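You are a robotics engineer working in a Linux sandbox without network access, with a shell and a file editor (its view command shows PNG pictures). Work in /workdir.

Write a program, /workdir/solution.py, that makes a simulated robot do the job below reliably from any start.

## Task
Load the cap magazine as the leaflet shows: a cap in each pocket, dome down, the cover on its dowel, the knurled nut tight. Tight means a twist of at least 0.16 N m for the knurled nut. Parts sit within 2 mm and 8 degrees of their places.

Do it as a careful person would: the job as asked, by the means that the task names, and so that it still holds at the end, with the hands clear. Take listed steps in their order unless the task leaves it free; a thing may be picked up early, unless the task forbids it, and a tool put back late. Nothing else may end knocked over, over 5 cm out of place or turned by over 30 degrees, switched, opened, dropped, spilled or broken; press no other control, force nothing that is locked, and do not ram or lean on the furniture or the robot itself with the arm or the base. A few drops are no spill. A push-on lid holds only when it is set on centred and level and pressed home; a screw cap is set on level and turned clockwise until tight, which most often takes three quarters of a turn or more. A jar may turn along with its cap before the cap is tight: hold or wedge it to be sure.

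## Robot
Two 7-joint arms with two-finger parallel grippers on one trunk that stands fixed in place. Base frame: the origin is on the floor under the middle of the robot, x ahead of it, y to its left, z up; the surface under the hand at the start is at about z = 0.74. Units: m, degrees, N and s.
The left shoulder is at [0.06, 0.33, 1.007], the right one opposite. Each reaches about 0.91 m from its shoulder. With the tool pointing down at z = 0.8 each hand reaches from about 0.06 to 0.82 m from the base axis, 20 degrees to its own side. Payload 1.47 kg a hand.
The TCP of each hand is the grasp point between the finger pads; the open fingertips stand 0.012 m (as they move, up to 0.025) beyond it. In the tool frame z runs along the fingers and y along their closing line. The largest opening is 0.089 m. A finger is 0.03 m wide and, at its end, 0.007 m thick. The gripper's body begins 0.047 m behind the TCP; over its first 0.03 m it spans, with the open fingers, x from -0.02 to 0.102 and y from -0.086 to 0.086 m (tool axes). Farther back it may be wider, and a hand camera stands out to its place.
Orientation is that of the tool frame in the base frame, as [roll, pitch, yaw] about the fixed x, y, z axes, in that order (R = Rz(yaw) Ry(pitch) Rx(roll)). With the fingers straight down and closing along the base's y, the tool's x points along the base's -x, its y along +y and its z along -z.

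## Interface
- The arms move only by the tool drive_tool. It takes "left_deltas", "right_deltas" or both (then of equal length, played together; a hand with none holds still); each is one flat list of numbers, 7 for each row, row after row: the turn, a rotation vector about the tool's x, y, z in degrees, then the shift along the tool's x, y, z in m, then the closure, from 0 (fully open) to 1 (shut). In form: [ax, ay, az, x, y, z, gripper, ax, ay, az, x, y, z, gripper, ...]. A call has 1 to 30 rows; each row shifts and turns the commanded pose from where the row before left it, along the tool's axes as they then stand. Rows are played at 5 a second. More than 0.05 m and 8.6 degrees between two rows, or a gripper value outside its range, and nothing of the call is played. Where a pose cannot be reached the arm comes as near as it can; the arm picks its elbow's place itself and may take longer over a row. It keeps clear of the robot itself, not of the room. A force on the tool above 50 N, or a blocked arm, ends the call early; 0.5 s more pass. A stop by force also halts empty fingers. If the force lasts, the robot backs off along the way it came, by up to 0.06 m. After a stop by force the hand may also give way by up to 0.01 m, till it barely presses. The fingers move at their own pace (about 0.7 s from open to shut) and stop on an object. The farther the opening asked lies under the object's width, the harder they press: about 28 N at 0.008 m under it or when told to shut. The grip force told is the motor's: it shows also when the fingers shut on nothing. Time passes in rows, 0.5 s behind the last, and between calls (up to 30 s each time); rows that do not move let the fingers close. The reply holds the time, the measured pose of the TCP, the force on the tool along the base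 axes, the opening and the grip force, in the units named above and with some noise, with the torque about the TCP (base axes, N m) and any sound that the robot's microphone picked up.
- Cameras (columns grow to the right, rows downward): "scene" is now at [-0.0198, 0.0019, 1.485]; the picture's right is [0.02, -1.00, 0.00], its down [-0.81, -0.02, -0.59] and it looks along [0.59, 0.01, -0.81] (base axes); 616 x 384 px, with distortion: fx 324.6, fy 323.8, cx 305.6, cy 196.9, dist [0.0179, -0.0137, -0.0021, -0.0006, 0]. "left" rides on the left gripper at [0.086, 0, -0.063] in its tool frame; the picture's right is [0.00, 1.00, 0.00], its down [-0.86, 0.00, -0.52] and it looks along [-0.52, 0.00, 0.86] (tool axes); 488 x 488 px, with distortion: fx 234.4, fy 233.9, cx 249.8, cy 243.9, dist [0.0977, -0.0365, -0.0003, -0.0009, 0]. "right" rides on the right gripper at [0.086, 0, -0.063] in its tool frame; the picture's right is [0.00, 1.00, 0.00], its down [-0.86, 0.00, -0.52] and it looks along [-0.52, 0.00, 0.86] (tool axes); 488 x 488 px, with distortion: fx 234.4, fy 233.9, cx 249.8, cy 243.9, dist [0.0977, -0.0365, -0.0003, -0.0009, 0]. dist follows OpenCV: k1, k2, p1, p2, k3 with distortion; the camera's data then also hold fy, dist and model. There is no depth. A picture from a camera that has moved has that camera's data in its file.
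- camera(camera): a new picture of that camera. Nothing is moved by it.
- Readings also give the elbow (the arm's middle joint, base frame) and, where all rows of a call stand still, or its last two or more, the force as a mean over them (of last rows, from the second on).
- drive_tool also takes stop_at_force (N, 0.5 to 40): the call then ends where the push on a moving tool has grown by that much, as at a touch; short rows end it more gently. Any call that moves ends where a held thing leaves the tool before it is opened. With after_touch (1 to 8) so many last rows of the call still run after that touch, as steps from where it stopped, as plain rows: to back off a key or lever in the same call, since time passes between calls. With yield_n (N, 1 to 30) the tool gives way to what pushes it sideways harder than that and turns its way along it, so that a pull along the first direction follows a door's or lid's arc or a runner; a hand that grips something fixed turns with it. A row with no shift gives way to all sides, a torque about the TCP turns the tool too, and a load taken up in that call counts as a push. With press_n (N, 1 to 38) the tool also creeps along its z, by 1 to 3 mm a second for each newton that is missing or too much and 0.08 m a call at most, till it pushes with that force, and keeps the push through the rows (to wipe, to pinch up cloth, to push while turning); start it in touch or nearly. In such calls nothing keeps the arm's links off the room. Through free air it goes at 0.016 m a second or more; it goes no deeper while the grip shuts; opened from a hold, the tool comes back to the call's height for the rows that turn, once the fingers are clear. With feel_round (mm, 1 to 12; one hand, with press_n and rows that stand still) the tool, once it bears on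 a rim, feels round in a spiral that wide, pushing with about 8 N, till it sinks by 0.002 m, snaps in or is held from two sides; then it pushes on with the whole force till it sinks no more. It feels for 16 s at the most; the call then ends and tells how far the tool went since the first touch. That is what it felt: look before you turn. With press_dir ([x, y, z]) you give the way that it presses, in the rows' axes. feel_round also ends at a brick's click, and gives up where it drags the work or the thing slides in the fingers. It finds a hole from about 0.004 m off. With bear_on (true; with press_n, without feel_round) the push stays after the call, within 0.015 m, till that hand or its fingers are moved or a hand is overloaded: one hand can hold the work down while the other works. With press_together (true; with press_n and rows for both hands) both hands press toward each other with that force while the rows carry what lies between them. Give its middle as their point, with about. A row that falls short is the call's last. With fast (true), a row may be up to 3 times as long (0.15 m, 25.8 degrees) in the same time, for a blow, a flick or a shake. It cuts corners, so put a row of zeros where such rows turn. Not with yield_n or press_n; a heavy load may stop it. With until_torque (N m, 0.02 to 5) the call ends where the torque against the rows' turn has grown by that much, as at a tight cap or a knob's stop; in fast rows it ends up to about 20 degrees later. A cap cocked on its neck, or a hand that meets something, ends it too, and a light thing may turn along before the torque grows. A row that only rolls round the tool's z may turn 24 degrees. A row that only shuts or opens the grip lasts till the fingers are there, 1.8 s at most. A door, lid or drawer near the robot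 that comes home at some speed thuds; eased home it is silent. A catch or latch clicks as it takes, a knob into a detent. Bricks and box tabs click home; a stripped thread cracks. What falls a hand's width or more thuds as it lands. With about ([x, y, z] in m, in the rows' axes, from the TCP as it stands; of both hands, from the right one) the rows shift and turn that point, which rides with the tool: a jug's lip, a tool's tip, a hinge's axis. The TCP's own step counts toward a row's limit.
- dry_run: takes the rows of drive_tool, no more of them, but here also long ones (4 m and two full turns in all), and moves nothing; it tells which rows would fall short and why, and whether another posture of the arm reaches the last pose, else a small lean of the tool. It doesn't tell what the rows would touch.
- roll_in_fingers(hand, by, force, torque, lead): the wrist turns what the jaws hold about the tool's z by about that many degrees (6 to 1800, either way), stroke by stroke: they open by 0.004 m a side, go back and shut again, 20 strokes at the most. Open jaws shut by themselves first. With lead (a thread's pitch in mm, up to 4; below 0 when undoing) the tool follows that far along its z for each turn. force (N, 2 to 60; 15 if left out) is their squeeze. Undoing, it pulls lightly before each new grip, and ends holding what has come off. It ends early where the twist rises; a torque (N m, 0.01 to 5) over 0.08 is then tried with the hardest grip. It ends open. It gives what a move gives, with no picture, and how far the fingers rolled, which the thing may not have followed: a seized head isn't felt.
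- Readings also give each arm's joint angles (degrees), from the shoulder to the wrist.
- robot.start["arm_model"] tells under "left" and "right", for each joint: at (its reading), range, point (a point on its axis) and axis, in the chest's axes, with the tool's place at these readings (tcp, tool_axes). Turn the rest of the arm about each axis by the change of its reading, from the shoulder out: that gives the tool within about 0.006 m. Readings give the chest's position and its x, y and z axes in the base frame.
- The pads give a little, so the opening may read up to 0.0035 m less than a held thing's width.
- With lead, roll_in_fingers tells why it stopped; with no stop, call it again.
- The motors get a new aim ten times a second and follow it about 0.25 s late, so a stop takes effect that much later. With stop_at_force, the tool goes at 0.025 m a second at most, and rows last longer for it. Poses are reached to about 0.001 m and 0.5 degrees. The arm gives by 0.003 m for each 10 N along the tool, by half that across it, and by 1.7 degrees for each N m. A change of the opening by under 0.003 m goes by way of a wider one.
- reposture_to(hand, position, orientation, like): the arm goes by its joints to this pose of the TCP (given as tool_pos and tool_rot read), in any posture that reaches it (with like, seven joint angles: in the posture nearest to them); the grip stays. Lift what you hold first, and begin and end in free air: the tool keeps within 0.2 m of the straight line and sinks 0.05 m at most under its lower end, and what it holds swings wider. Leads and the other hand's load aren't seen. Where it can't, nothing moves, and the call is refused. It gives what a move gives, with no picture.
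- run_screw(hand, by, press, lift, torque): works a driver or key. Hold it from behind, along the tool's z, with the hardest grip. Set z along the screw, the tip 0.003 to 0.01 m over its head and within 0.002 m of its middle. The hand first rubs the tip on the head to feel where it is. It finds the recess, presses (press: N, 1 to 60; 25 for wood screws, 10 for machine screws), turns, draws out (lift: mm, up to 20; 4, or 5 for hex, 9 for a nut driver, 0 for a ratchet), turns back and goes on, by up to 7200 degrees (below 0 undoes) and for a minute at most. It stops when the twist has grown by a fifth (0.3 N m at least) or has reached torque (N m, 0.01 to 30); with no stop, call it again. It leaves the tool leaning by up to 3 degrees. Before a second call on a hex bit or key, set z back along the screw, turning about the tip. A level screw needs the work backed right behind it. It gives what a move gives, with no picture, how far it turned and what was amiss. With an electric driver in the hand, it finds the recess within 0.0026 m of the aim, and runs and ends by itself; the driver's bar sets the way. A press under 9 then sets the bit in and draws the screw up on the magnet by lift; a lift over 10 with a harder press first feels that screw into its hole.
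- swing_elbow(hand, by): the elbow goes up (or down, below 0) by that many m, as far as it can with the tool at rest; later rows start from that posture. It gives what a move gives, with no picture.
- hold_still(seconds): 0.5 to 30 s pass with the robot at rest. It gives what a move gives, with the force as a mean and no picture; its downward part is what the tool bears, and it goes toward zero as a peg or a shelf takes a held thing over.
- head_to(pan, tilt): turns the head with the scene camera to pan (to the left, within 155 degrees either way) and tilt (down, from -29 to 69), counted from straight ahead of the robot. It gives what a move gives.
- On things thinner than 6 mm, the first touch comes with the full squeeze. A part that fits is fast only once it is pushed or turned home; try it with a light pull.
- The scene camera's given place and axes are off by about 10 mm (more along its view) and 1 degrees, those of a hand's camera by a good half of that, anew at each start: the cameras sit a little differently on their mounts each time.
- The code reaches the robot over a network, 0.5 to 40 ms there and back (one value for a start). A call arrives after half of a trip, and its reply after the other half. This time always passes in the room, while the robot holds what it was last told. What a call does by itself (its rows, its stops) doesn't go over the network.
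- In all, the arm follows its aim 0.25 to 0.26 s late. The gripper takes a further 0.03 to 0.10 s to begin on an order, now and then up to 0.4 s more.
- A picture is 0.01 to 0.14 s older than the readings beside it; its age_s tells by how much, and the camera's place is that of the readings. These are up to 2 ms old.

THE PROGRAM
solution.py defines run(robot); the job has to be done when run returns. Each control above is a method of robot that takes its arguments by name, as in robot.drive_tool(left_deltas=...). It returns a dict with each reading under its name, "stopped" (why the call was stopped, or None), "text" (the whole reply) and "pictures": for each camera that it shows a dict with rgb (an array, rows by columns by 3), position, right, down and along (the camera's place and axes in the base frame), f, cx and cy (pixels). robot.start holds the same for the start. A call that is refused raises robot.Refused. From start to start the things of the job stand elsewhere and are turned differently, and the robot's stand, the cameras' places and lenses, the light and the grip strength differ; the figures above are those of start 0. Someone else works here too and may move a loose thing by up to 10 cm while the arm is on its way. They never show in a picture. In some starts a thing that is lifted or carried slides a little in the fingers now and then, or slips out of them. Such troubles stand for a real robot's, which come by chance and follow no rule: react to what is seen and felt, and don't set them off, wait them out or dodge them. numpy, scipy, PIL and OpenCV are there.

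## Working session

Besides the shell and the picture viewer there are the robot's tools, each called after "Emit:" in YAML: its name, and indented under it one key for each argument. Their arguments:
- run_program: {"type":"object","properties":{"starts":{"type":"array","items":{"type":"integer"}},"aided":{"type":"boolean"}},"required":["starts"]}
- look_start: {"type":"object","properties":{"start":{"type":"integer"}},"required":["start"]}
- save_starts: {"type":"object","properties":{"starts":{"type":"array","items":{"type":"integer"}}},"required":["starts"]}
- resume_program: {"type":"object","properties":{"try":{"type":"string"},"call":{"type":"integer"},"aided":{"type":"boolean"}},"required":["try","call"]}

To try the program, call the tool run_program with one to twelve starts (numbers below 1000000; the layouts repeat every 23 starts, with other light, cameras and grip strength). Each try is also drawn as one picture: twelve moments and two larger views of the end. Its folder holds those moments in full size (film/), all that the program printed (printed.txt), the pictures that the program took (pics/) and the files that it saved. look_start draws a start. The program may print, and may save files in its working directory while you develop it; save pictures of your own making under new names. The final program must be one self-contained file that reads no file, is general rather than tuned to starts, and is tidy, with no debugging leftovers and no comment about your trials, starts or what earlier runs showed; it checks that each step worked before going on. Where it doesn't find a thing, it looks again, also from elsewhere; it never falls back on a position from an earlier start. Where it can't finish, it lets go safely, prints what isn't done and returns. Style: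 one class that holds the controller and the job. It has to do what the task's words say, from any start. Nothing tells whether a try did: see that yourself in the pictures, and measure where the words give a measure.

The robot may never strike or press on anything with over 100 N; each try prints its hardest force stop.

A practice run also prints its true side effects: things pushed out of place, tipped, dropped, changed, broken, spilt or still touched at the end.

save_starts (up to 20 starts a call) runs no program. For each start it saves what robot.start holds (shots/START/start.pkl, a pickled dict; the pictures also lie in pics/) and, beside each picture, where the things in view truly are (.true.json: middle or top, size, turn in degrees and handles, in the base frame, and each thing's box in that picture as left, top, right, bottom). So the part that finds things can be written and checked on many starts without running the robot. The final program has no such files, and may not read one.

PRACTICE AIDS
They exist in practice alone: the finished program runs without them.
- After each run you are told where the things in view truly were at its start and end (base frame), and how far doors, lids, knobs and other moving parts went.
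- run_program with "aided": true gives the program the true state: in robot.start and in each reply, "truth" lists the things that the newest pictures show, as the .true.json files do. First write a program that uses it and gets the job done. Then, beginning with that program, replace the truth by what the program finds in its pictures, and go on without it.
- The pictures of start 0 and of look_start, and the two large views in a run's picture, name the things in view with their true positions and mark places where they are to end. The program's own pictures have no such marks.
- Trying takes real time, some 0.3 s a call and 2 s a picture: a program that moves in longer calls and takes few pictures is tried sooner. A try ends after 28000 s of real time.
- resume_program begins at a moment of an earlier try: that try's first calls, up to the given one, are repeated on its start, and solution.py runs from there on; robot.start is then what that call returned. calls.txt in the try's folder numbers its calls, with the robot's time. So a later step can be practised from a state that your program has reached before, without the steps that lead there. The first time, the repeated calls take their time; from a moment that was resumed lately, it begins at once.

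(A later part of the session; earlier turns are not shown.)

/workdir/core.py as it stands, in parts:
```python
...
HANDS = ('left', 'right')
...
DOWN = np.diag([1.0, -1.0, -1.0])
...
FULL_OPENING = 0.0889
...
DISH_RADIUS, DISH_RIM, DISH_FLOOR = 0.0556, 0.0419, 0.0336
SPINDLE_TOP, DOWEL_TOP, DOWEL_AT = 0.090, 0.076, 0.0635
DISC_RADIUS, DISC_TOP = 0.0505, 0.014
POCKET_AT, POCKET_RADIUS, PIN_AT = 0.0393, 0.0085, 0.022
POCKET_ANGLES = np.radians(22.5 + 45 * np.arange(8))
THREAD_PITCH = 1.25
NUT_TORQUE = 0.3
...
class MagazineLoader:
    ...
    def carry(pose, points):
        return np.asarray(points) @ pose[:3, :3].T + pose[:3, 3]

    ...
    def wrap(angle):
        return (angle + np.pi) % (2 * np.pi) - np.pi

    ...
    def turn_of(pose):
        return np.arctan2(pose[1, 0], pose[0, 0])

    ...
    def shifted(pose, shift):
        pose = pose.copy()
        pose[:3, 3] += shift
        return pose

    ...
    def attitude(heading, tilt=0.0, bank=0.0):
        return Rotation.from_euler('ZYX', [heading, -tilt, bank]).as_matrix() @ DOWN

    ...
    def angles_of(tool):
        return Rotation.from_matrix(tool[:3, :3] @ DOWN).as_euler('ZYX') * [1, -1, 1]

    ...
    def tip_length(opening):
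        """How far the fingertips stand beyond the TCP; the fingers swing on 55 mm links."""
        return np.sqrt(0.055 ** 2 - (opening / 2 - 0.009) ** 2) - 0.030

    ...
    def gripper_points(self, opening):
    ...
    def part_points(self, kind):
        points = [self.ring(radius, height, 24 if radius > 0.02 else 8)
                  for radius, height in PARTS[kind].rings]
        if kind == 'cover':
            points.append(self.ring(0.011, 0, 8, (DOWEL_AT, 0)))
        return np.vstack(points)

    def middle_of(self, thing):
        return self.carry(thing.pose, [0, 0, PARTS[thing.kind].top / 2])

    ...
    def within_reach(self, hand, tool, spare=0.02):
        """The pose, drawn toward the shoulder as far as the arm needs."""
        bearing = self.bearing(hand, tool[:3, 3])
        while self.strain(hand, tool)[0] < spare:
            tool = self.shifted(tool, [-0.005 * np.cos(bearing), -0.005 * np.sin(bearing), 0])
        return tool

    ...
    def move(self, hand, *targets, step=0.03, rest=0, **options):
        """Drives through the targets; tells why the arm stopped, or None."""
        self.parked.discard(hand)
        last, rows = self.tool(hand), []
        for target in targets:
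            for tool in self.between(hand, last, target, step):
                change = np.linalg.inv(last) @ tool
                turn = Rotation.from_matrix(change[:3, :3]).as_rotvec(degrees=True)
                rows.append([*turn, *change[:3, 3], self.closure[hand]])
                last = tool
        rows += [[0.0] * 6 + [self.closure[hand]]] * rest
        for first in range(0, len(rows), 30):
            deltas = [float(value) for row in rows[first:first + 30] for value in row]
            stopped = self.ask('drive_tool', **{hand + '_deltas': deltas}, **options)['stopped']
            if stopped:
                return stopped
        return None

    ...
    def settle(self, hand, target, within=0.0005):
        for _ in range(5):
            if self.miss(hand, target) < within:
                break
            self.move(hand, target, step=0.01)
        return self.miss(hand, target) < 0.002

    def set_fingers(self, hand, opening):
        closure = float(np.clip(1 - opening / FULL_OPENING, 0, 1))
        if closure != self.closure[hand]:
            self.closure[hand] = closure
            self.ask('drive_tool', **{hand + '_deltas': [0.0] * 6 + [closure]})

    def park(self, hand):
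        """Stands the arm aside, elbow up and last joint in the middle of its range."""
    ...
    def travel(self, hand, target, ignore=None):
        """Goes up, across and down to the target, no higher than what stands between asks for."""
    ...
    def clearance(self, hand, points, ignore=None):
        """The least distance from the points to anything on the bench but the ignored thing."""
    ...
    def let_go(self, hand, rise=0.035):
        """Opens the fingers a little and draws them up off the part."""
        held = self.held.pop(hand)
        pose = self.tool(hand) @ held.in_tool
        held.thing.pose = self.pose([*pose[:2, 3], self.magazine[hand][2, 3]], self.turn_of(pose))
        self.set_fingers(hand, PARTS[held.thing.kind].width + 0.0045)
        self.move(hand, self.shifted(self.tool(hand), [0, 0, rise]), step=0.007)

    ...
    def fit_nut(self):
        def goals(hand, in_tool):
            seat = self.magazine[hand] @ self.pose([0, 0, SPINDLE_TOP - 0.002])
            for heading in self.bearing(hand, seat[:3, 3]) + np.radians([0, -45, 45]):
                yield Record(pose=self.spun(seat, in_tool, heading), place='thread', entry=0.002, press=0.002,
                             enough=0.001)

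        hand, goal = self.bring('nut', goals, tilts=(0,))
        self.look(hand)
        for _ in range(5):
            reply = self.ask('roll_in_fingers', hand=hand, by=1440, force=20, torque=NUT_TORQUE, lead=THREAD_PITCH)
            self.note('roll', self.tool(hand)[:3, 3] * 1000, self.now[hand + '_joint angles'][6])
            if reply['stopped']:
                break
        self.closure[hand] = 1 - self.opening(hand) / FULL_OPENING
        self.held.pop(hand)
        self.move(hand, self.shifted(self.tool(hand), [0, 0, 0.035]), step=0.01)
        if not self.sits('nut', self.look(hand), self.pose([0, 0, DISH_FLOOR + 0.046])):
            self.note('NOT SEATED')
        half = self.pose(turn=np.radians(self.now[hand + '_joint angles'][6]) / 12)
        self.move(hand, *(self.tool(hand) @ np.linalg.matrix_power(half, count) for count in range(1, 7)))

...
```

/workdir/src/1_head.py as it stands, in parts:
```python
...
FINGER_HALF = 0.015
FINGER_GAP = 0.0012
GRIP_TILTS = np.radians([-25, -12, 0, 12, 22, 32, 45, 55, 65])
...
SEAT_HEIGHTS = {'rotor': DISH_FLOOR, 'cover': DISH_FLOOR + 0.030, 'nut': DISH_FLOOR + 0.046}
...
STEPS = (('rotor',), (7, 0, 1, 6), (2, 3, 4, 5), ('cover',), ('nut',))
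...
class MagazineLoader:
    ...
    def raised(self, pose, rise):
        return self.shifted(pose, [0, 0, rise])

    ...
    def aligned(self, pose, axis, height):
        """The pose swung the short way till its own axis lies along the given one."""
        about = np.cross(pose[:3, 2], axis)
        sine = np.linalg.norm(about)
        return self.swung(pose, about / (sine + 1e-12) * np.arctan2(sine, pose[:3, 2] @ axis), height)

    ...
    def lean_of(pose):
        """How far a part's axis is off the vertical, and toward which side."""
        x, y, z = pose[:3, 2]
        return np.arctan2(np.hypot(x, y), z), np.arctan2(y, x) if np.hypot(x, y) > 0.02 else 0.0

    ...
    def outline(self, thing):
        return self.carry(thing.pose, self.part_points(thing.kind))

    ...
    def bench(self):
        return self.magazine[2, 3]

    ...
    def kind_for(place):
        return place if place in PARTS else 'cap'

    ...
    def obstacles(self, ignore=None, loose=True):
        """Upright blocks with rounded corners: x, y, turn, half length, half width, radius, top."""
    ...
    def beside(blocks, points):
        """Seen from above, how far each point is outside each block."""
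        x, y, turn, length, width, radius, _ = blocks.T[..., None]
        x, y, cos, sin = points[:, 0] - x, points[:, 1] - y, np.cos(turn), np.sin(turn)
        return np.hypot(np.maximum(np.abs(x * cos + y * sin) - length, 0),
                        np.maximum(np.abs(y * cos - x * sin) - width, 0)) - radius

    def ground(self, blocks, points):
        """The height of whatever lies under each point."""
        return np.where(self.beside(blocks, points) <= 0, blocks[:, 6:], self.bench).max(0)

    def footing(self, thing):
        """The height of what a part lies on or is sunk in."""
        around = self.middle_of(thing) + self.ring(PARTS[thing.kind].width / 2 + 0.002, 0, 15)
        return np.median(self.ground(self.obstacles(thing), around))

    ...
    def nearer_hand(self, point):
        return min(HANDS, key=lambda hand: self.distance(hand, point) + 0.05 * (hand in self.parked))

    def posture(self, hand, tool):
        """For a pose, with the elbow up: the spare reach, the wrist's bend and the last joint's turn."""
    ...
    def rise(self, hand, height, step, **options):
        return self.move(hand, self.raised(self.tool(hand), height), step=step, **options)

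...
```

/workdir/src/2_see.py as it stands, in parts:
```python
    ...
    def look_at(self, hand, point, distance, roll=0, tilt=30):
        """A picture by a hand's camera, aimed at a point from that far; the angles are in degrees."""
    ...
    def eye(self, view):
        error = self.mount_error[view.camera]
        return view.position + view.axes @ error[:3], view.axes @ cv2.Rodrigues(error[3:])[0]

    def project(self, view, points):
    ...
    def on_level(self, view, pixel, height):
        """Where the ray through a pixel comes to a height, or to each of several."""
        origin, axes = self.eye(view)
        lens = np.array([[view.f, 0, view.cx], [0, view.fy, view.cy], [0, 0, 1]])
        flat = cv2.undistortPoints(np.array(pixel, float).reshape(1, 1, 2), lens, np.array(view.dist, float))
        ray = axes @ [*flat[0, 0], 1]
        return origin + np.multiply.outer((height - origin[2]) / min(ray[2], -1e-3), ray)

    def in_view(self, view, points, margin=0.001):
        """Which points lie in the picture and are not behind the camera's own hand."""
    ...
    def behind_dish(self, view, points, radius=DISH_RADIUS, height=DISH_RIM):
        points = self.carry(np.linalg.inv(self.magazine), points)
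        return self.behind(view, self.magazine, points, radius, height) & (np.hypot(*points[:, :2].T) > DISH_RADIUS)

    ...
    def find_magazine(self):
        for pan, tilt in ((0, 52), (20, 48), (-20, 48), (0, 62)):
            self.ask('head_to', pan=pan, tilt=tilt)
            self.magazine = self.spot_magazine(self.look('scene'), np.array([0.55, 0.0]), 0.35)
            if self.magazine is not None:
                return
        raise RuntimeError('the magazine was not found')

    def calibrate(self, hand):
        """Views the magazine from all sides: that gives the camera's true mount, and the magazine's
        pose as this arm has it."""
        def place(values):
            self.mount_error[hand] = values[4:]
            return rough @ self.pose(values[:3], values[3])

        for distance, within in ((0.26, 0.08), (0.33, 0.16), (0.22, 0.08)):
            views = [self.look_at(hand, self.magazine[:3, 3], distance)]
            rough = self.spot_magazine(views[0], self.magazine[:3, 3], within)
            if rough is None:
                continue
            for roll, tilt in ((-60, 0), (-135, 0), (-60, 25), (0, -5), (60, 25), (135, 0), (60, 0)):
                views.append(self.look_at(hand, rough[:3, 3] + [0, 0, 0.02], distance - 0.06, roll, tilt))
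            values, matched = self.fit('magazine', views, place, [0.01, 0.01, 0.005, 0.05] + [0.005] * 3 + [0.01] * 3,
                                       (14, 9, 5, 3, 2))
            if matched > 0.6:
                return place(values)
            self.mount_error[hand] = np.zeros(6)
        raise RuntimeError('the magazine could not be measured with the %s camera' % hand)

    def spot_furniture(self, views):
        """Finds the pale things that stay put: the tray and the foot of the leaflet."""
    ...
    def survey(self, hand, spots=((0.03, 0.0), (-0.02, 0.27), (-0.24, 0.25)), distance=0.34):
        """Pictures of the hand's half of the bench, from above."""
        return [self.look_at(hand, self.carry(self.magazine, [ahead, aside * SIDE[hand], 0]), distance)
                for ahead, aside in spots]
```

```bash
cd /workdir && python - <<'E'
s=open('src/2_see.py').read()
old=s[s.index("            for roll, tilt in ((-60, 0), (-135, 0)"):s.index("            values, matched = self.fit('magazine'")]
new='''            for roll, tilt, short in ((-60, 0, 0.05), (-135, 0, 0.05), (-60, 25, 0.025), (0, -12, 0.085),
                                      (60, 25, 0.025), (135, 0, 0.05), (60, 0, 0.05)):
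                toward = self.pose(rough[:3, 3], self.bearing(hand, rough[:3, 3]) + np.radians(roll))
                views.append(self.look_at(hand, self.carry(toward, [-short, 0, 0]), distance - 0.025, roll, tilt))
'''
s=s.replace(old,new).replace("((0.26, 0.08), (0.33, 0.16), (0.22, 0.08))","((0.26, 0.08), (0.33, 0.16), (0.29, 0.12))")
open('src/2_see.py','w').write(s)
E
cat > src/3_parts.py <<'E'
    # ------------------------------------------------------------------ finding the parts

    def on_bench(self, point):
        """Whether a loose part can lie at the point: on the bench, before the leaflet."""
        x, y, _ = self.carry(np.linalg.inv(self.magazine), point)
        if self.leaflet is not None:
            behind, aside, _ = self.carry(np.linalg.inv(self.leaflet.pose), point)
            if behind > 0 and abs(aside) < self.leaflet.half + 0.04:
                return False
        return -0.42 < x < 0.32 and abs(y) < 0.65

    def blob(self, view, pixels, rise):
        """A patch of pixels as a thing whose middle is that high over its ground: place and true area."""
        moments = cv2.moments(cv2.convexHull(pixels.astype(np.float32)))
        middle = np.array([moments['m10'], moments['m01']]) / moments['m00'] if moments['m00'] else pixels.mean(0)
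        ray = self.on_level(view, middle, self.bench + rise + 0.002 * np.arange(34 * self.stock_taken, -1, -1))
        at = ray[np.argmax(ray[:, 2] - rise < self.ground(self.obstacles(loose=False), ray) + 0.001)]
        origin, axes = self.eye(view)
        depth = (at - origin) @ axes[:, 2]
        area = moments['m00'] * (1000 * depth / view.f) ** 2 * depth / np.linalg.norm(at - origin)
        colour = view.colour[pixels[:, 1], pixels[:, 0]].mean(0)
        return Record(at=at, area=area, colour=colour, pixel=middle, pixels=pixels)

    def blobs(self, view, mask, rise):
        """The patches of a mask that lie wholly in view and over the bench."""
        count, labels, boxes, _ = cv2.connectedComponentsWithStats(mask.astype(np.uint8))
        found = []
        for label in range(1, count):
            left, top, width, tall, size = boxes[label]
            if size >= 10 and min(left, top) > 0 and left + width < mask.shape[1]:
                patch = labels[top:top + tall, left:left + width] == label
                found.append(self.blob(view, np.argwhere(patch)[:, ::-1] + [left, top], rise))
        return [blob for blob in found if self.on_bench(blob.at)]

    def unexplained(self, view, mask, kind):
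        """The mask without what the seated parts of a kind put into it."""
        circles = {'cap': ((0.0095, 0.012, (0, 0)), (0.0095, 0.024, (0, 0))),
                   'cover': ((0.0185, 0.003, (0, 0)), (0.0185, 0.017, (0, 0)))}[kind]
        mask = binary_fill_holes(mask).astype(np.uint8)
        for thing in self.seated.values():
            if thing.kind == kind:
                points = np.vstack([self.ring(radius, height, 16, middle) for radius, height, middle in circles])
                pixels = np.round(self.project(view, self.carry(thing.pose, points))).astype(np.int32)
                cv2.fillConvexPoly(mask, cv2.convexHull(pixels), 0)
        return cv2.morphologyEx(mask, cv2.MORPH_OPEN, np.ones((3, 3)))

    def sightings(self, view):
        """The loose parts that a hand camera's picture shows: kind, middle, pixel and turn."""
        colour = cv2.GaussianBlur(view.colour, (0, 0), 0.7)
        warmth = self.warmth(colour)
        gold = colour[..., 1] - colour[..., 2] > 0.52 * (colour[..., 0] - colour[..., 2])
        found = []

        def note(kind, blob, turn=0.0):
            found.append(Record(kind=kind, at=blob.at, pixel=blob.pixel, turn=turn))

        blue = (warmth < -0.22) | (colour[..., 2] - colour[..., 0] > 0.55)
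        for blob in self.blobs(view, blue, PARTS['rotor'].middle):
            if 4500 < blob.area < 12500 and blob.colour[2] > 0.7:
                note('rotor', blob)
        for blob in self.blobs(view, self.unexplained(view, (warmth > 0.15) & ~gold, 'cap'), PARTS['cap'].middle):
            if 100 < blob.area < 900 and blob.colour[1] - blob.colour[2] > 0.12 * (blob.colour[0] - blob.colour[2]):
                along = cv2.PCACompute(blob.pixels.astype(float), None)[1][0]
                first = (blob.pixels - blob.pixel) @ along > 0
                for half in (first, ~first) if blob.area > 470 else (slice(None),):
                    note('cap', self.blob(view, blob.pixels[half], PARTS['cap'].middle))
        yellow = self.blobs(view, self.unexplained(view, (warmth > 0.2) & gold, 'cover'), PARTS['nut'].middle)
        bosses = sorted((blob for blob in yellow if 420 < blob.area < 1600),
                        key=lambda blob: -self.warmth(blob.colour))
        eyes = [blob for blob in yellow if 90 < blob.area < 420]
        for boss in bosses:
            ways = [self.on_level(view, eye.pixel, boss.at[2] - 0.0055) - boss.at for eye in eyes]
            ways = [way for way in ways if abs(np.hypot(*way[:2]) - DOWEL_AT) < 0.008]
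            if ways and 'cover' not in self.seated and not any(seen.kind == 'cover' for seen in found):
                note('cover', boss, np.arctan2(ways[0][1], ways[0][0]))
            elif self.warmth(boss.colour) < 0.56 or boss.colour[0] < 1.7:
                note('nut', boss)
        wanted = {self.kind_for(place) for step in STEPS for place in step if place not in self.seated}
        return [seen for seen in found if seen.kind in wanted]

    def update(self, view, keep=None):
        """Brings the loose parts up to date with a picture; gives the numbers of those it shows."""
        fresh, shown = dict(enumerate(self.sightings(view))), set()
        pairs = []
        for (index, seen), thing in product(fresh.items(), self.loose.values()):
            middle = self.middle_of(thing)
            shift = self.on_level(view, seen.pixel, middle[2]) - middle
            if np.linalg.norm(shift) < (0.035 if thing.kind == 'rotor' else 0.015):
                pairs.append((seen.kind != thing.kind, np.linalg.norm(shift), index, thing.number, shift))
        for mistaken, gap, index, number, shift in sorted(pairs, key=lambda pair: pair[:2]):
            thing = self.loose[number]
            if index in fresh and number not in shown and (not mistaken or thing.kind == 'cover'):
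                seen = fresh.pop(index)
                shown.add(number)
                if gap > 0.003 and not mistaken:
                    thing.pose = self.shifted(thing.pose, shift)
                if seen.kind == 'cover' and abs(self.wrap(seen.turn - self.turn_of(thing.pose))) > 0.07:
                    thing.pose = thing.pose @ self.pose(turn=seen.turn - self.turn_of(thing.pose))
        for thing in list(self.loose.values()):
            middle = self.middle_of(thing)
            if thing.number not in shown and thing is not keep and np.linalg.norm(middle - view.position) < 0.4 \
                    and self.in_view(view, self.outline(thing), 0.004).all() \
                    and not self.behind_dish(view, [middle], 0.08, 0.075)[0]:
                del self.loose[thing.number]
        for seen in fresh.values():
            self.numbered += 1
            pose = self.pose(seen.at - [0, 0, PARTS[seen.kind].middle], seen.turn)
            self.loose[self.numbered] = Record(number=self.numbered, kind=seen.kind, pose=pose,
                                               doubt=self.stock_taken, failures=[])
            shown.add(self.numbered)
        return shown

    def pocket_turn(self, view, pose):
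        """Turns a rotor's rough pose till its pockets lie on the dark spots of the picture."""
        points = self.ring(POCKET_AT, DISC_TOP, 96)
        column, row = self.project(view, self.carry(pose, points)).T
        blue = map_coordinates(view.blue, [row, column], order=1)
        seen = self.in_view(view, self.carry(pose, points))
        wave = ((blue - np.median(blue)) * seen * np.exp(8j * np.arctan2(points[:, 1], points[:, 0]))).sum()
        return pose @ self.pose(turn=np.angle(wave) / 8)

    def pin_turn(self, views, pose):
        """Turns a rotor's pose by whole pockets, so that its two pin holes lie on its y axis."""
        def darkness(view, turn):
            turned, levels = pose @ self.pose(turn=turn), []
            for radius in (0.0012, 0.0048):
                ring = self.ring(radius, DISC_TOP, 12, (0, PIN_AT))
                points = self.carry(turned, ring)
                free = ~self.behind(view, turned, ring, 0.015, 0.03) & self.in_view(view, points)
                if free.sum() < 7:
                    return 0.0
                column, row = self.project(view, points[free]).T
                levels.append(np.median(map_coordinates(view.colour.sum(2), [row, column], order=1)))
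            return np.log((levels[1] + 0.1) / (levels[0] + 0.1))

        def evidence(turn):
            return 0.2 * (turn == 0) + sum(darkness(view, turn + half) for view in views for half in (0, np.pi))

        return pose @ self.pose(turn=max(np.radians([0, 45, -45, 90]), key=evidence))

    def measure(self, thing, views):
        """Refines where a part lies and how it is turned; gives how well its edges match."""
        rough = self.pocket_turn(views[-1], thing.pose) if thing.kind == 'rotor' else thing.pose
        part, toppled = PARTS[thing.kind], thing.pose[2, 2] < 0.99

        def place(values):
            turn = values[3] if toppled or not part.round else 0
            return self.shifted(self.swung(rough, [0, 0, turn], part.middle), values[:3])

        values, matched = self.fit(thing.kind, views, place, [0.005, 0.005, 0.0002, 0.1], (7, 4, 2.5, 2), toppled)
        thing.pose = self.pin_turn(views, place(values)) if thing.kind == 'rotor' else place(values)
        return matched

    def rest(self, thing):
        """Squares a part that lies nearly flat or upright, and sets it on what it nearly touches;
        tells how far its lowest point is from that."""
        lean, toward = self.lean_of(thing.pose)
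        square = np.round(lean / (np.pi / 2)) * np.pi / 2
        if abs(lean - square) < np.radians(10 if PARTS[thing.kind].round else 2.5):
            axis = [np.sin(square) * np.cos(toward), np.sin(square) * np.sin(toward), np.cos(square)]
            thing.pose = self.aligned(thing.pose, axis, PARTS[thing.kind].middle)
        lowest = self.outline(thing)[:, 2].min()
        gap = min(self.footing(thing) - lowest, self.bench - lowest, key=abs)
        if abs(gap) < 0.0025:
            thing.pose = self.raised(thing.pose, gap)
        return abs(gap)

    def orient(self, thing, views):
        """Fits a part that may lie any way round, and at any height; gives how well it matches."""
        part, results = PARTS[thing.kind], []
        rough = self.pocket_turn(views[-1], thing.pose) if thing.kind == 'rotor' else thing.pose
        leans = ((0, 1), (45, 4), (90, 8), (135, 4), (180, 1)) if part.round else ((0, 1), (15, 4))

        def place(start, values):
            return self.shifted(self.swung(start, values[3:], part.middle), values[:3])

        for lean, count in leans:
            for axis in self.ring(np.sin(np.radians(lean - 0.1)), np.cos(np.radians(lean - 0.1)), count):
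                placed = partial(place, self.aligned(rough, axis, part.middle))
                values, matched = self.fit(thing.kind, views, placed, [0.005, 0.005, 0.008, 0.3, 0.3, 0.3],
                                           (10, 6, 4, 2.5, 2), True)
                thing.pose = placed(values)
                results.append((matched - 0.1 * (self.rest(thing) > 0.0025), matched, thing.pose))
        _, matched, thing.pose = max(results, key=lambda result: result[0])
        if thing.kind == 'rotor':
            thing.pose = self.pin_turn(views, thing.pose)
        return matched

    def inspect(self, thing):
        """Views a part from three sides to learn how it lies; it may be gone, or in its place."""
        hand = self.nearer_hand(self.middle_of(thing))
        near = self.distance(hand, self.middle_of(thing)) < 0.64
        views, shown = [], False
        for roll, tilt in ((0, 0), (70, 0), (-70, 0)) if near else ((0, 30), (55, 52), (-55, 52)):
            distance = 0.165 if PARTS[thing.kind].round else 0.22
            views.append(self.look_at(hand, self.middle_of(thing), distance, roll, tilt))
            shown |= thing.number in self.update(views[-1], keep=thing)
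        matched = self.orient(thing, views)
        thing.doubt = False
        middle = self.middle_of(thing)
        twin = any(other is not thing and np.linalg.norm(self.middle_of(other) - middle) < 0.011
                   for other in (*self.loose.values(), *self.seated.values()))
        if twin or (matched < 0.45 and not shown):
            del self.loose[thing.number]
            return
        for place in self.open_places(thing.kind):
            change = np.linalg.inv(self.seat(place)) @ thing.pose
            turned = {'rotor': abs(change[0, 0]), 'cover': change[0, 0]}.get(thing.kind, 1)
            if np.linalg.norm(change[:3, 3]) < 0.003 and min(change[2, 2], turned) > 0.99 \
                    and (place != 'nut' or self.nut_tight):
                self.take_as_seated(thing, place)

    def open_places(self, kind):
        return [place for step in STEPS for place in step if place not in self.seated and self.kind_for(place) == kind]

    def take_as_seated(self, thing, place):
        thing.pose = self.seat(place)
        self.seated[place] = self.loose.pop(thing.number)

    def sits(self, place, view):
        """Whether the picture shows the right part down on its seat in the magazine."""
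        kind, seat = self.kind_for(place), self.seat(place)
        values, matched = self.fit(kind, [view], lambda values: seat @ self.pose(values[:3], values[3]),
                                   [0.0004, 0.0004, 0.002, 0.02], (5, 3, 2))
        return matched > 0.45 and np.abs(values[:3]).max() < (0.003 if kind == 'cap' else 0.002)

    def search(self, kind):
        """Looks over the bench till a part of that kind is known: as at first, then from elsewhere."""
        others = ((0.14, 0.06), (0.12, 0.33), (-0.08, 0.45), (-0.17, 0.05))
        for arguments, hand in product(((), (others, 0.27)), HANDS):
            for view in self.survey(hand, *arguments):
                self.update(view)
            if any(thing.kind == kind for thing in self.loose.values()):
                return
        raise RuntimeError('no %s was found' % kind)

E
cat > src/4_plan.py <<'E'
    # ------------------------------------------------------------------ planning grips

    def pinch(self, thing, heading, tilt, end_tilt, floors):
        """Finds where a part lies best between the fingers, if they must stay above one floor as
        they grip it, and above another, counted from its lowest point, once the tool has gone over
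        to end_tilt. Gives None where they would not get hold of it."""
        part, axes = PARTS[thing.kind], self.attitude(heading, tilt)
        axis = thing.pose[:3, 2] @ axes
        endwise = abs(axis[1]) > 0.5
        level = part.band[1] / 2 if endwise else np.mean(part.band)
        middle = self.carry(thing.pose, [0, 0, level])
        depth = -((self.outline(thing) - middle) @ axes @ [np.sin(end_tilt), 0, -np.cos(end_tilt)]).min()
        aside, inside = np.mgrid[-0.022:0.0221:0.0005, -0.012:0.016:0.00025]
        along = np.linspace(-0.5, 0.5, 9)[:, None, None] * np.ptp(part.band)
        overlap = np.minimum(0.5 * (FINGER_HALF - np.abs(aside + along * axis[0])), inside - along * axis[2])
        hold = np.clip(overlap, 0, 0.006).mean(0)
        for angle, room in ((tilt, middle[2] - floors[0]), (end_tilt, depth - floors[1])):
            hold *= FINGER_HALF * abs(np.sin(angle)) + aside * np.sin(angle) + inside * np.cos(angle) < room + 1e-5
        best = np.argmax(hold - 0.01 * np.abs(aside) - 0.001 * inside)
        if hold.flat[best] < 0.0006:
            return None
        width = part.band[1] if endwise else part.width
        return Record(heading=heading - self.lean_of(thing.pose)[1], tilt=tilt, end_tilt=end_tilt, width=width,
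                      level=level, at=[aside.flat[best], 0, self.tip_length(width) - inside.flat[best]],
                      hold=hold.flat[best])

    def grips(self, thing, leans, floor):
        """The grips from which a turn about the closing line leaves a part at one of the leans."""
        lean, toward = self.lean_of(thing.pose)
        axis = thing.pose[:3, 2]
        floors = max(self.footing(thing), self.outline(thing)[:, 2].min()) + FINGER_GAP, floor
        for heading in toward + np.radians(np.arange(0, 360, 15)):
            ahead, across, upward = axis @ self.pose(turn=heading)[:3, :3]
            if abs(across) < 0.07:
                turns = self.wrap(np.arctan2(ahead, upward) - np.radians(leans))
            else:
                turns = [0.0] * bool(abs(across) > 0.99 and 90 in leans)
            for turn, tilt in product(turns, GRIP_TILTS):
                if GRIP_TILTS[0] - 0.02 < tilt + turn < GRIP_TILTS[-1] + 0.02:
                    grip = self.pinch(thing, heading, tilt, tilt + turn, floors)
                    if grip:
                        yield grip

    def grip_pose(self, thing, grip):
        axes = self.attitude(self.lean_of(thing.pose)[1] + grip.heading, grip.tilt)
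        return self.pose(self.carry(thing.pose, [0, 0, grip.level]) - axes @ grip.at, axes=axes)

    def gripped(self, thing, grip, tool):
        """A part's pose in the tool frame, once the fingers have centred and squared it."""
        in_tool = np.linalg.inv(tool) @ thing.pose
        axis = in_tool[:3, 2] * ([0, 1, 0] if abs(in_tool[1, 2]) > 0.5 else [1, 0, 1])
        in_tool = self.aligned(in_tool, axis / np.linalg.norm(axis), grip.level)
        return self.shifted(in_tool, [0, -self.carry(in_tool, [0, 0, grip.level])[1], 0])

    def effort(self, hand, tool, opening, blocks):
        """How awkward a pose is, with the way down to it from above; infinite if it cannot be had."""
        spare, bend, turn = self.posture(hand, tool)
        spare = min(spare, self.posture(hand, self.raised(tool, 0.05))[0])
        if spare < 0.012 or bend < np.radians(16) or abs(turn) > np.radians(160):
            return np.inf
        points = self.carry(tool, self.gripper_points(opening))
        room = self.clearance(blocks, points)
        if room < 0.0008 or points[:, 2].min() < self.bench + 0.0005 \
                or np.abs(points[:, 1] - self.magazine[1, 3]).max() > 0.7:
            return np.inf
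        return 0.006 / room + 0.03 / min(spare, 0.1) + 0.15 * turn ** 2

    def plan(self, thing, goals, leans, floor):
        """The easiest hand, grip and goal that take a part straight to one of the goals."""
        blocks, options = self.obstacles(thing), []
        for grip, hand in product(self.grips(thing, leans, floor), HANDS):
            tool = self.grip_pose(thing, grip)
            cost, play = min((self.effort(hand, tool, grip.width + play, blocks) + extra, play)
                             for play, extra in ((0.012, 0), (0.005, 4)))
            cost += 3 * abs(grip.tilt) + 0.001 / grip.hold + 0.4 * (hand in self.parked)
            cost += 3 * sum(other == hand and np.abs(failed - tool)[:3, :3].max() < 0.3
                            for other, failed in thing.failures)
            options.append(Record(cost=cost, hand=hand, grip=grip, play=play, tool=tool))
        best, least, tried = None, np.inf, set()
        for option in sorted(options, key=lambda option: option.cost):
            hand, grip = option.hand, option.grip
            style = hand, grip.tilt, round(grip.end_tilt, 1), grip.width
            if option.cost + 0.6 >= least:
                break
            if style in tried and PARTS[thing.kind].round:
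                continue
            tried.add(style)
            in_tool = self.gripped(thing, grip, option.tool)
            for goal in goals(hand, grip, in_tool):
                tool = goal.pose @ np.linalg.inv(in_tool)
                cost = option.cost + goal.cost + self.effort(hand, tool, grip.width + goal.play, blocks)
                if cost < least:
                    best, least, option.goal = option, cost, goal
        return best

    def seat_goals(self, places, hand, grip, in_tool):
        """The ways to put a held part into the magazine. entry: the height from which it is guided;
        press: how much lower it is driven; enough: the height under which it is in."""
        def headed(pose, heading):
            tool = pose @ np.linalg.inv(in_tool)
            return pose @ self.pose(turn=heading - self.angles_of(tool)[0])

        for place in places:
            seat = self.seat(place)
            goal = partial(Record, place=place, cost=0, play=0.0045)
            if place in ('rotor', 'cover'):
                for turn in (0, np.pi) if place == 'rotor' else (0,):
                    yield goal(pose=seat @ self.pose(turn=turn), entry=SPINDLE_TOP - SEAT_HEIGHTS[place],
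                               press=0.001, enough=0.002)
            elif place == 'nut':
                for roll in np.radians([0, -45, 45]) if abs(grip.end_tilt) < 0.01 else ():
                    pose = self.raised(self.magazine, SPINDLE_TOP - 0.002)
                    yield goal(pose=headed(pose, self.bearing(hand, seat[:3, 3]) + roll), entry=0.002,
                               press=0.002, enough=0.001)
            else:
                lowest = self.carry(np.linalg.inv(in_tool), self.gripper_points(grip.width))[:, 2].min()
                lift = max(0.0005, DISC_TOP + 0.002 - lowest)
                for across in np.radians([90, -90, 80, -80, 100, -100]):
                    heading = self.turn_of(seat) + POCKET_ANGLES[place] + across
                    yield goal(pose=headed(self.raised(seat, lift), heading), entry=DISC_TOP - lift,
                               press=0.0, enough=0.006 - lift)

    def free_spots(self, thing):
        """Places on open bench to set a part down and take it anew."""
        radius = np.hypot(*self.part_points(thing.kind)[:, :2].T).max() + 0.035
        spots = np.mgrid[0.36:0.7:0.04, -0.44:0.45:0.04, self.bench:1:1].reshape(3, -1).T
        spots = spots[self.beside(self.obstacles(thing), spots).min(0) > radius]
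        home = min(HANDS, key=lambda hand: self.distance(hand, self.magazine[:3, 3]))
        spots = [spot for spot in spots if thing.kind == 'cap' or self.distance(home, spot) < 0.62]
        return sorted(spots, key=lambda spot: np.linalg.norm(spot - thing.pose[:3, 3]))

    def bench_goals(self, thing, spots, hand, grip, in_tool):
        """The ways to set a held part down; one that stays on its side is laid across the arm."""
        spots = [spot for spot in spots if 0.36 < self.distance(hand, spot) < (0.58 if thing.kind == 'cap' else 0.65)]
        for spot, roll in product(spots[:24], np.radians([0, -45, 45, -90, 90])):
            bearing = self.bearing(hand, spot)
            axes = self.attitude(bearing + roll, grip.end_tilt) @ in_tool[:3, :3]
            if abs(axes[:2, 2] @ [np.cos(bearing), np.sin(bearing)]) < 0.5:
                pose = self.pose(spot - [0, 0, (self.part_points(thing.kind) @ axes[2]).min()], axes=axes)
                yield Record(place='bench', pose=pose, play=0.012, cost=3 * np.linalg.norm(spot - thing.pose[:3, 3]))

    def choose(self, places):
        """A part for the places and its next move: into the magazine, or else to the open bench,
        stood upright if that can be done, or else a quarter turn nearer to that."""
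        kind = self.kind_for(places[0])
        part = PARTS[kind]
        things = sorted((thing for thing in self.loose.values() if thing.kind == kind), key=lambda thing: (
            len(thing.failures) // 2, self.middle_of(thing)[2] < self.bench + DISH_FLOOR, thing.pose[2, 2] < 0.99))
        for thing in things:
            aside = partial(self.bench_goals, thing, self.free_spots(thing))
            stages = [(partial(self.seat_goals, places), (0,), part.floor),
                      (aside, (0,), FINGER_GAP if part.round else part.floor)]
            stages += [(aside, (90, -90), FINGER_GAP), (aside, (180,), FINGER_GAP)] * part.round
            for stage in stages:
                plan = self.plan(thing, *stage)
                if plan:
                    return thing, plan
        return things[0], None

E
cat > src/5_job.py <<'E'
    # ------------------------------------------------------------------ handling

    def holds(self):
        return -0.0045 < self.opening(self.held.hand) - self.held.grip.width < 0.002

    def held_pose(self):
        return self.tool(self.held.hand) @ self.held.in_tool

    def tool_for(self, pose):
        return pose @ np.linalg.inv(self.held.in_tool)

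    def on_thread(self, thing):
        x, y, z = self.carry(np.linalg.inv(self.magazine), thing.pose[:3, 3])
        return thing.kind == 'nut' and np.hypot(x, y) < 0.005 and z > SEAT_HEIGHTS['nut'] - 0.003

    def approach(self, thing, plan):
        """Looks at a part twice on the way down to it; tells whether it lies as planned."""
        hand, grip, planned, views = plan.hand, plan.grip, thing.pose.copy(), []
        for opening, back, above in ((FULL_OPENING, 0.03, 0.03), (grip.width + plan.play, 0.0, 0.0)):
            self.set_fingers(hand, opening)
            tool = self.over(thing, grip, 0.016 + above)
            if not self.travel(hand, self.within_reach(hand, self.shifted(tool, -back * tool[:3, 2]), 0.008)):
                return False
            views.append(self.look(hand))
            if len(views) == 1:
                self.update(views[0], keep=thing)
            matched = self.measure(thing, views[-1:])
            change = np.linalg.inv(planned) @ thing.pose
            if matched < 0.45 - 0.04 * min(len(thing.failures), 4) or np.linalg.norm(change[:3, 3]) > 0.015:
                thing.pose, thing.doubt = planned, True
                return False
            if Rotation.from_matrix(change[:3, :3]).magnitude() > np.radians(10):
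                return False
        first = thing.pose.copy()
        if self.measure(thing, views) < 0.45 or np.linalg.norm((thing.pose - first)[:3, 3]) > 0.001:
            thing.pose = first
        fingers = self.carry(self.grip_pose(thing, grip), self.gripper_points(grip.width + plan.play))
        return self.clearance(self.obstacles(thing), fingers) > 0

    def over(self, thing, grip, gap):
        """The gripping pose, raised till the fingers end that far above the part."""
        tool = self.grip_pose(thing, grip)
        lowest = self.carry(tool, self.gripper_points(grip.width))[:, 2].min()
        return self.raised(tool, self.outline(thing)[:, 2].max() - lowest + gap)

    def pick(self, thing, plan):
        """Grips a part and lifts it; tells whether it was gripped."""
        hand, grip = plan.hand, plan.grip
        if not self.approach(thing, plan):
            return False
        tool, over = self.grip_pose(thing, grip), self.over(thing, grip, 0.004)
        self.settle(hand, over, 0.001)
        if not self.move(hand, tool, step=0.005, stop_at_force=5) and self.settle(hand, tool, 0.0008):
            self.set_fingers(hand, 0)
            self.held = Record(hand=hand, thing=thing, grip=grip, in_tool=self.gripped(thing, grip, self.tool(hand)))
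            if self.holds() and (not self.on_thread(thing) or self.unscrew()):
                self.rise(hand, 0.032, 0.008, stop_at_force=25)
                return True
            self.held = None
            self.set_fingers(hand, max(self.opening(hand) + 0.004, grip.width + plan.play))
        self.move(hand, self.raised(over, 0.01), step=0.007)
        thing.doubt = True
        return False

    def let_go(self, play):
        """Opens the fingers a little and draws them up off the part."""
        hand, thing = self.held.hand, self.held.thing
        thing.pose = self.held_pose()
        self.set_fingers(hand, self.held.grip.width + play)
        self.held = None
        self.rise(hand, 0.05 if thing.kind == 'rotor' else 0.035, 0.007)

    def check_hold(self):
        """Measures how the part sits in the fingers now, as it may have slid or swung."""
        held, view = self.held, self.look(self.held.hand)
        part, start = PARTS[held.thing.kind], held.in_tool

        def in_tool(values):
            swung = self.swung(start @ self.pose(turn=values[4]), [0, values[3], 0], held.grip.level)
            return self.shifted(swung, values[:3] @ view.tool[:3, :3])

        values, matched = self.fit(held.thing.kind, [view], lambda values: view.tool @ in_tool(values),
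                                   [0.0006, 0.0006, 0.002, 0.03, 0.03], (9, 5, 3, 2))
        if matched > 0.4 and (not part.round or np.linalg.norm(values[:3]) > 0.0016 or abs(values[3]) > 0.08):
            held.in_tool = in_tool(values)

    def put_in(self, goal):
        """Carries the held part over its goal and lowers it; tells whether it went all the way."""
        hand, entry = self.held.hand, self.raised(goal.pose, goal.entry + 0.003)
        if not (self.holds() and self.travel(hand, self.tool_for(self.raised(entry, 0.012))) and self.holds()):
            return False
        self.check_hold()
        if goal.place == 'nut' and (np.abs(self.held.in_tool[0, 2:]) > [0.08, 0.002]).any():
            return False
        self.settle(hand, self.tool_for(entry))
        for _ in range(4):
            way = (self.held_pose() - goal.pose)[2, 3] + goal.press
            self.rise(hand, -way, 0.003, stop_at_force=10)
            if not self.holds():
                return False
            if (self.held_pose() - goal.pose)[2, 3] < goal.enough:
                return True
            self.ask('drive_tool', **{hand + '_deltas': ([0.0] * 6 + [self.closure[hand]]) * 2},
                     press_n=8, feel_round=3, press_dir=(-self.tool(hand)[2, :3]).tolist())
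        self.move(hand, self.tool_for(entry), step=0.005, stop_at_force=25)
        return False

    def put_down(self, goal):
        """Sets the held part on the bench; tells whether it got there in the fingers."""
        hand, thing = self.held.hand, self.held.thing
        if not (self.holds() and self.travel(hand, self.tool_for(self.raised(goal.pose, 0.012))) and self.holds()):
            return False
        self.settle(hand, self.tool_for(self.raised(goal.pose, 0.007)))
        self.rise(hand, (goal.pose - self.held_pose())[2, 3] - 0.0005, 0.002, stop_at_force=3)
        if not self.holds():
            return False
        self.let_go(goal.play)
        thing.doubt = self.rest(thing) > 0.0025
        return True

    def put_aside(self):
        """Frees the hand: sets its part on open bench, or looks where it fell."""
        hand, thing, blocks = self.held.hand, self.held.thing, self.obstacles(self.held.thing)
        goals = self.bench_goals(thing, self.free_spots(thing), hand, self.held.grip, self.held.in_tool)
        goals = sorted(goals, key=lambda goal: goal.cost + self.effort(
            hand, self.tool_for(goal.pose), self.held.grip.width + goal.play, blocks))
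        if any(self.put_down(goal) for goal in goals[:3]):
            return
        if self.holds():
            self.rise(hand, self.bench - self.tool(hand)[2, 3], 0.005, stop_at_force=3)
            self.let_go(0.012)
            thing.doubt = True
            return
        self.held, self.caps_counted = None, False
        del self.loose[thing.number]
        for x, y, _ in (self.tool(hand)[:3, 3], thing.pose[:3, 3]):
            self.update(self.look_at(hand, [x, y, self.bench], 0.28))

    def roll(self, by, **options):
        hand = self.held.hand
        reply = self.ask('roll_in_fingers', hand=hand, by=by, lead=THREAD_PITCH * np.sign(by), **options)
        self.closure[hand] = float(np.clip(1 - self.opening(hand) / FULL_OPENING, 0, 1))
        return reply['stopped'] or ''

    def tighten(self):
        """Runs the nut down till it takes the torque, lets go and unwinds the wrist."""
        hand, stopped = self.held.hand, ''
        for _ in range(6):
            stopped = self.roll(1440, force=20, torque=NUT_TORQUE)
            if stopped or (self.held_pose() - self.seat('nut'))[2, 3] < -0.003:
                break
        self.nut_tight = 'rose to the torque' in stopped
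        self.let_go(0.009)
        step = self.pose(turn=np.radians(self.now[hand + '_joint angles'][6]) / 12)
        self.move(hand, *(self.tool(hand) @ np.linalg.matrix_power(step, count) for count in range(1, 7)))

    def unscrew(self):
        """Takes a nut that did not seat off the thread again; tells whether it is free and held."""
        self.nut_tight = False
        for _ in range(5):
            self.roll(-1440, force=40)
            if self.holds():
                self.set_fingers(self.held.hand, 0)
                return True
        return False

    # ------------------------------------------------------------------ the job

    def take_stock(self):
        for hand in HANDS:
            self.park(hand)
        self.find_magazine()
        self.magazine = self.calibrate('right')
        views = self.survey('right')
        self.arm_offset['left'] = (self.magazine - self.calibrate('left'))[:3, 3]
        views += self.survey('left')
        self.spot_furniture(views)
        for view in views:
            for number in self.update(view):
                if self.loose[number].kind == 'rotor':
                    self.measure(self.loose[number], [view])
        self.stock_taken = True

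    def count_caps(self):
        """Checks every pocket from above; a cap that does not sit is a loose part again."""
        middle = self.carry(self.magazine, [0, 0, DISH_RIM])
        view = self.look_at(self.nearer_hand(middle), middle, 0.18)
        for pocket in range(len(POCKET_ANGLES)):
            if not self.sits(pocket, view):
                thing = self.seated.pop(pocket)
                thing.doubt, self.loose[thing.number] = True, thing
        self.caps_counted = True

    def load(self, places):
        """Moves a part into one of the places, or to where it can be gripped better."""
        thing, plan = self.choose(places)
        if plan is None:
            thing.doubt = True
            thing.failures.append((None, np.eye(4)))
        elif not self.pick(thing, plan):
            thing.failures.append((plan.hand, plan.tool))
        elif plan.goal.place == 'bench':
            self.put_down(plan.goal)
        elif self.put_in(plan.goal):
            if thing.kind == 'nut':
                self.tighten()
            else:
                self.let_go(plan.goal.play)
            if self.sits(plan.goal.place, self.look(plan.hand)) and (thing.kind != 'nut' or self.nut_tight):
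                self.take_as_seated(thing, plan.goal.place)
            else:
                thing.doubt = True
            self.caps_counted &= thing.kind != 'cap'
        if len(thing.failures) > 8:
            raise RuntimeError('the %s could not be gripped' % thing.kind)

    def missing(self):
        """The open places of the leaflet's first unfinished step."""
        steps = ([place for place in step if place not in self.seated] for step in STEPS)
        return next(filter(None, steps), [])

    def advance(self):
        """Does the next thing that the job needs."""
        places, kinds = self.missing(), [thing.kind for thing in self.loose.values()]
        doubtful = [thing for thing in self.loose.values() if thing.doubt and self.open_places(thing.kind)]
        if self.held:
            self.put_aside()
        elif doubtful:
            self.inspect(doubtful[0])
        elif places == ['cover'] and not self.caps_counted:
            self.count_caps()
        elif self.kind_for(places[0]) not in kinds:
            self.search(self.kind_for(places[0]))
        else:
            self.load(places)

    def run(self):
        trouble = 'too many tries went wrong'
        try:
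            self.take_stock()
            for _ in range(90):
                if self.missing():
                    self.advance()
        except (RuntimeError, self.robot.Refused) as error:
            trouble = error
        if self.held:
            self.put_aside()
        for hand in HANDS:
            self.park(hand)
        undone = [self.kind_for(place) for step in STEPS for place in step if place not in self.seated]
        if undone:
            print('Not done (%s): %s' % (trouble, ', '.join('%d %s' % (undone.count(kind), kind)
                                                            for kind in PARTS if kind in undone)))


def run(robot):
    MagazineLoader(robot).run()
E
cat > tail.py <<'E'


# ---- development logging
import pickle, time, traceback
np.set_printoptions(suppress=True, precision=3, linewidth=200)
DROPS = []      # development: indices of carries that are let fall on purpose


def brief(thing):
    lean, toward = MagazineLoader.lean_of(thing.pose)
    mid = MagazineLoader.carry(thing.pose, [0, 0, PARTS[thing.kind].middle])
    return '%s#%d(%.1f %.1f %.1f lean %.0f to %.0f turn %.0f%s)' % (thing.kind, thing.number, *mid * 1000, np.degrees(lean), np.degrees(toward), np.degrees(MagazineLoader.turn_of(thing.pose)), ' ?' * thing.doubt)


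class Dev(MagazineLoader):
    def __init__(self, robot):
        super().__init__(robot)
        self.log, self.calls, self.t0, self.lines, self.lastfit, self.carries = [], 0, time.time(), [], None, 0

    def ask(self, control, **arguments):
        reply = super().ask(control, **arguments)
        self.calls += 1
        odd = {k: v for k, v in reply.items() if not k.startswith(('left', 'right', 'chest', 'head', 'text', 'truth', 'clock', 'pictures', 'stopped', 'taken'))}
        if odd or reply.get('stopped'):
            self.note('reply', control, (reply.get('stopped') or '')[:110], odd, arguments.get('stop_at_force', ''))
        return reply

    def note(self, *a):
        self.lines.append(' '.join(str(x) for x in (self.calls, len(self.log), self.now['clock'], *a)))

    def look(self, camera):
        view = super().look(camera)
        stack = [f.name for f in traceback.extract_stack()[-9:-1]]
        stack = [n for k, n in enumerate(stack) if n not in stack[k + 1:]][-3:]
        state = {k: v for k, v in self.__dict__.items() if k not in ('robot', 'log', 'lines')}
        state['now'] = {k: v for k, v in self.now.items() if k not in ('pictures', 'arm_model', 'text')}
        self.log.append(dict(cam=camera, stack=stack, pic=self.now['pictures'][camera], state=pickle.dumps(state)))
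        return view

    def fit(self, *a, **k):
        self.lastfit = super().fit(*a, **k)
        return self.lastfit

    def fitted(self):
        return self.lastfit[0] * 1000, round(self.lastfit[1], 2)

    def calibrate(self, hand):
        pose = super().calibrate(hand)
        self.note('calib', hand, pose[:3, 3] * 1000, np.degrees(self.turn_of(pose)).round(2), self.mount_error[hand] * 1000, round(self.lastfit[1], 2))
        return pose

    def take_stock(self):
        super().take_stock()
        self.note('tray', self.tray and (self.tray.pose[:2, 3], self.tray.half), 'leaflet', self.leaflet and (self.leaflet.pose[:2, 3], np.degrees(self.turn_of(self.leaflet.pose)).round(), round(self.leaflet.half, 3)))
        self.note('things', len(self.loose), [(t.kind, *t.pose[:2, 3].round(3).tolist()) for t in self.loose.values()])

    def update(self, view, keep=None):
        before = dict(self.loose)
        shown = super().update(view, keep)
        if self.stock_taken and set(before) != set(self.loose):
            self.note('update new', [brief(t) for n, t in self.loose.items() if n not in before], 'gone', [brief(t) for n, t in before.items() if n not in self.loose])
        return shown

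    def measure(self, thing, views):
        m = super().measure(thing, views)
        if m < 0.55 or thing.pose[2, 2] < 0.99: self.note('measure', len(views), brief(thing), round(m, 2))
        return m

    def orient(self, thing, views):
        m = super().orient(thing, views)
        self.note('orient', brief(thing), round(m, 2))
        return m

    def choose(self, places):
        t = time.process_time()
        thing, plan = super().choose(places)
        if plan: self.note('plan', brief(thing), plan.hand, np.degrees([self.angles_of(plan.tool)[0], plan.grip.tilt, plan.grip.end_tilt]).round(), 'at', np.array(plan.grip.at) * 1000, 'play', plan.play, '->', plan.goal.place, plan.goal.pose[:2, 3], 'cost %.1f cpu %.1f' % (plan.cost, time.process_time() - t))
        else: self.note('NO PLAN', brief(thing))
        return thing, plan

    def pick(self, thing, plan):
        ok = super().pick(thing, plan)
        if not ok: self.note('PICK FAILED', brief(thing), self.opening(plan.hand))
        return ok

    def check_hold(self):
        before = self.held.in_tool
        super().check_hold()
        self.note('hold', self.held.thing.kind, *self.fitted(), 'adopted' * (self.held.in_tool is not before))

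    def put_in(self, goal):
        self.carries += 1
        for index, spec in DROPS:
            if index == self.carries:
                hand = self.held.hand
                at = self.carry(self.magazine, spec[:3])
                pose = self.swung(self.pose(at, axes=self.held_pose()[:3, :3]), np.radians(spec[3:6]) if len(spec) > 3 else [0, 0, 0], 0)
                self.travel(hand, self.tool_for(pose))
                self.set_fingers(hand, self.held.grip.width + 0.012)
                self.note('DROPPED ON PURPOSE', spec)
                self.set_fingers(hand, 0)
        ok = super().put_in(goal)
        self.note('put_in' if ok else 'PUT FAILED', goal.place, (self.held_pose() - goal.pose)[:3, 3] * 1000, self.opening(self.held.hand))
        return ok

    def put_down(self, goal):
        thing = self.held.thing
        if not self.holds(): return False
        ok = super().put_down(goal)
        self.note('put_down' if ok else 'PUT DOWN FAILED', brief(thing))
        return ok

    def sits(self, place, view):
        ok = super().sits(place, view)
        self.note('sits' if ok else 'NOT SEATED', place, *self.fitted())
        return ok

    def take_as_seated(self, thing, place):
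        if traceback.extract_stack()[-2].name == 'inspect': self.note('CLAIMED', place)
        super().take_as_seated(thing, place)

    def search(self, kind):
        self.note('SEARCH', kind)
        super().search(kind)


def run(robot):
    job = Dev(robot)
    try:
        job.run()
    except BaseException:
        job.lines.append(traceback.format_exc())
        print(traceback.format_exc()[-600:])
    pickle.dump(job.log, open('log.pkl', 'wb'))
    open('notes.txt', 'w').write('\n'.join(job.lines) + '\n')
    print('real', round(time.time() - job.t0), 'pics', len(job.log))
E
cat src/[1-5]*.py > core.py && python -c "import core" && wc -l core.py && awk 'length>120' core.py; python -m pyflakes core.py 2>&1 | head
```

```text
1363 core.py
python3.13: No module named pyflakes
```

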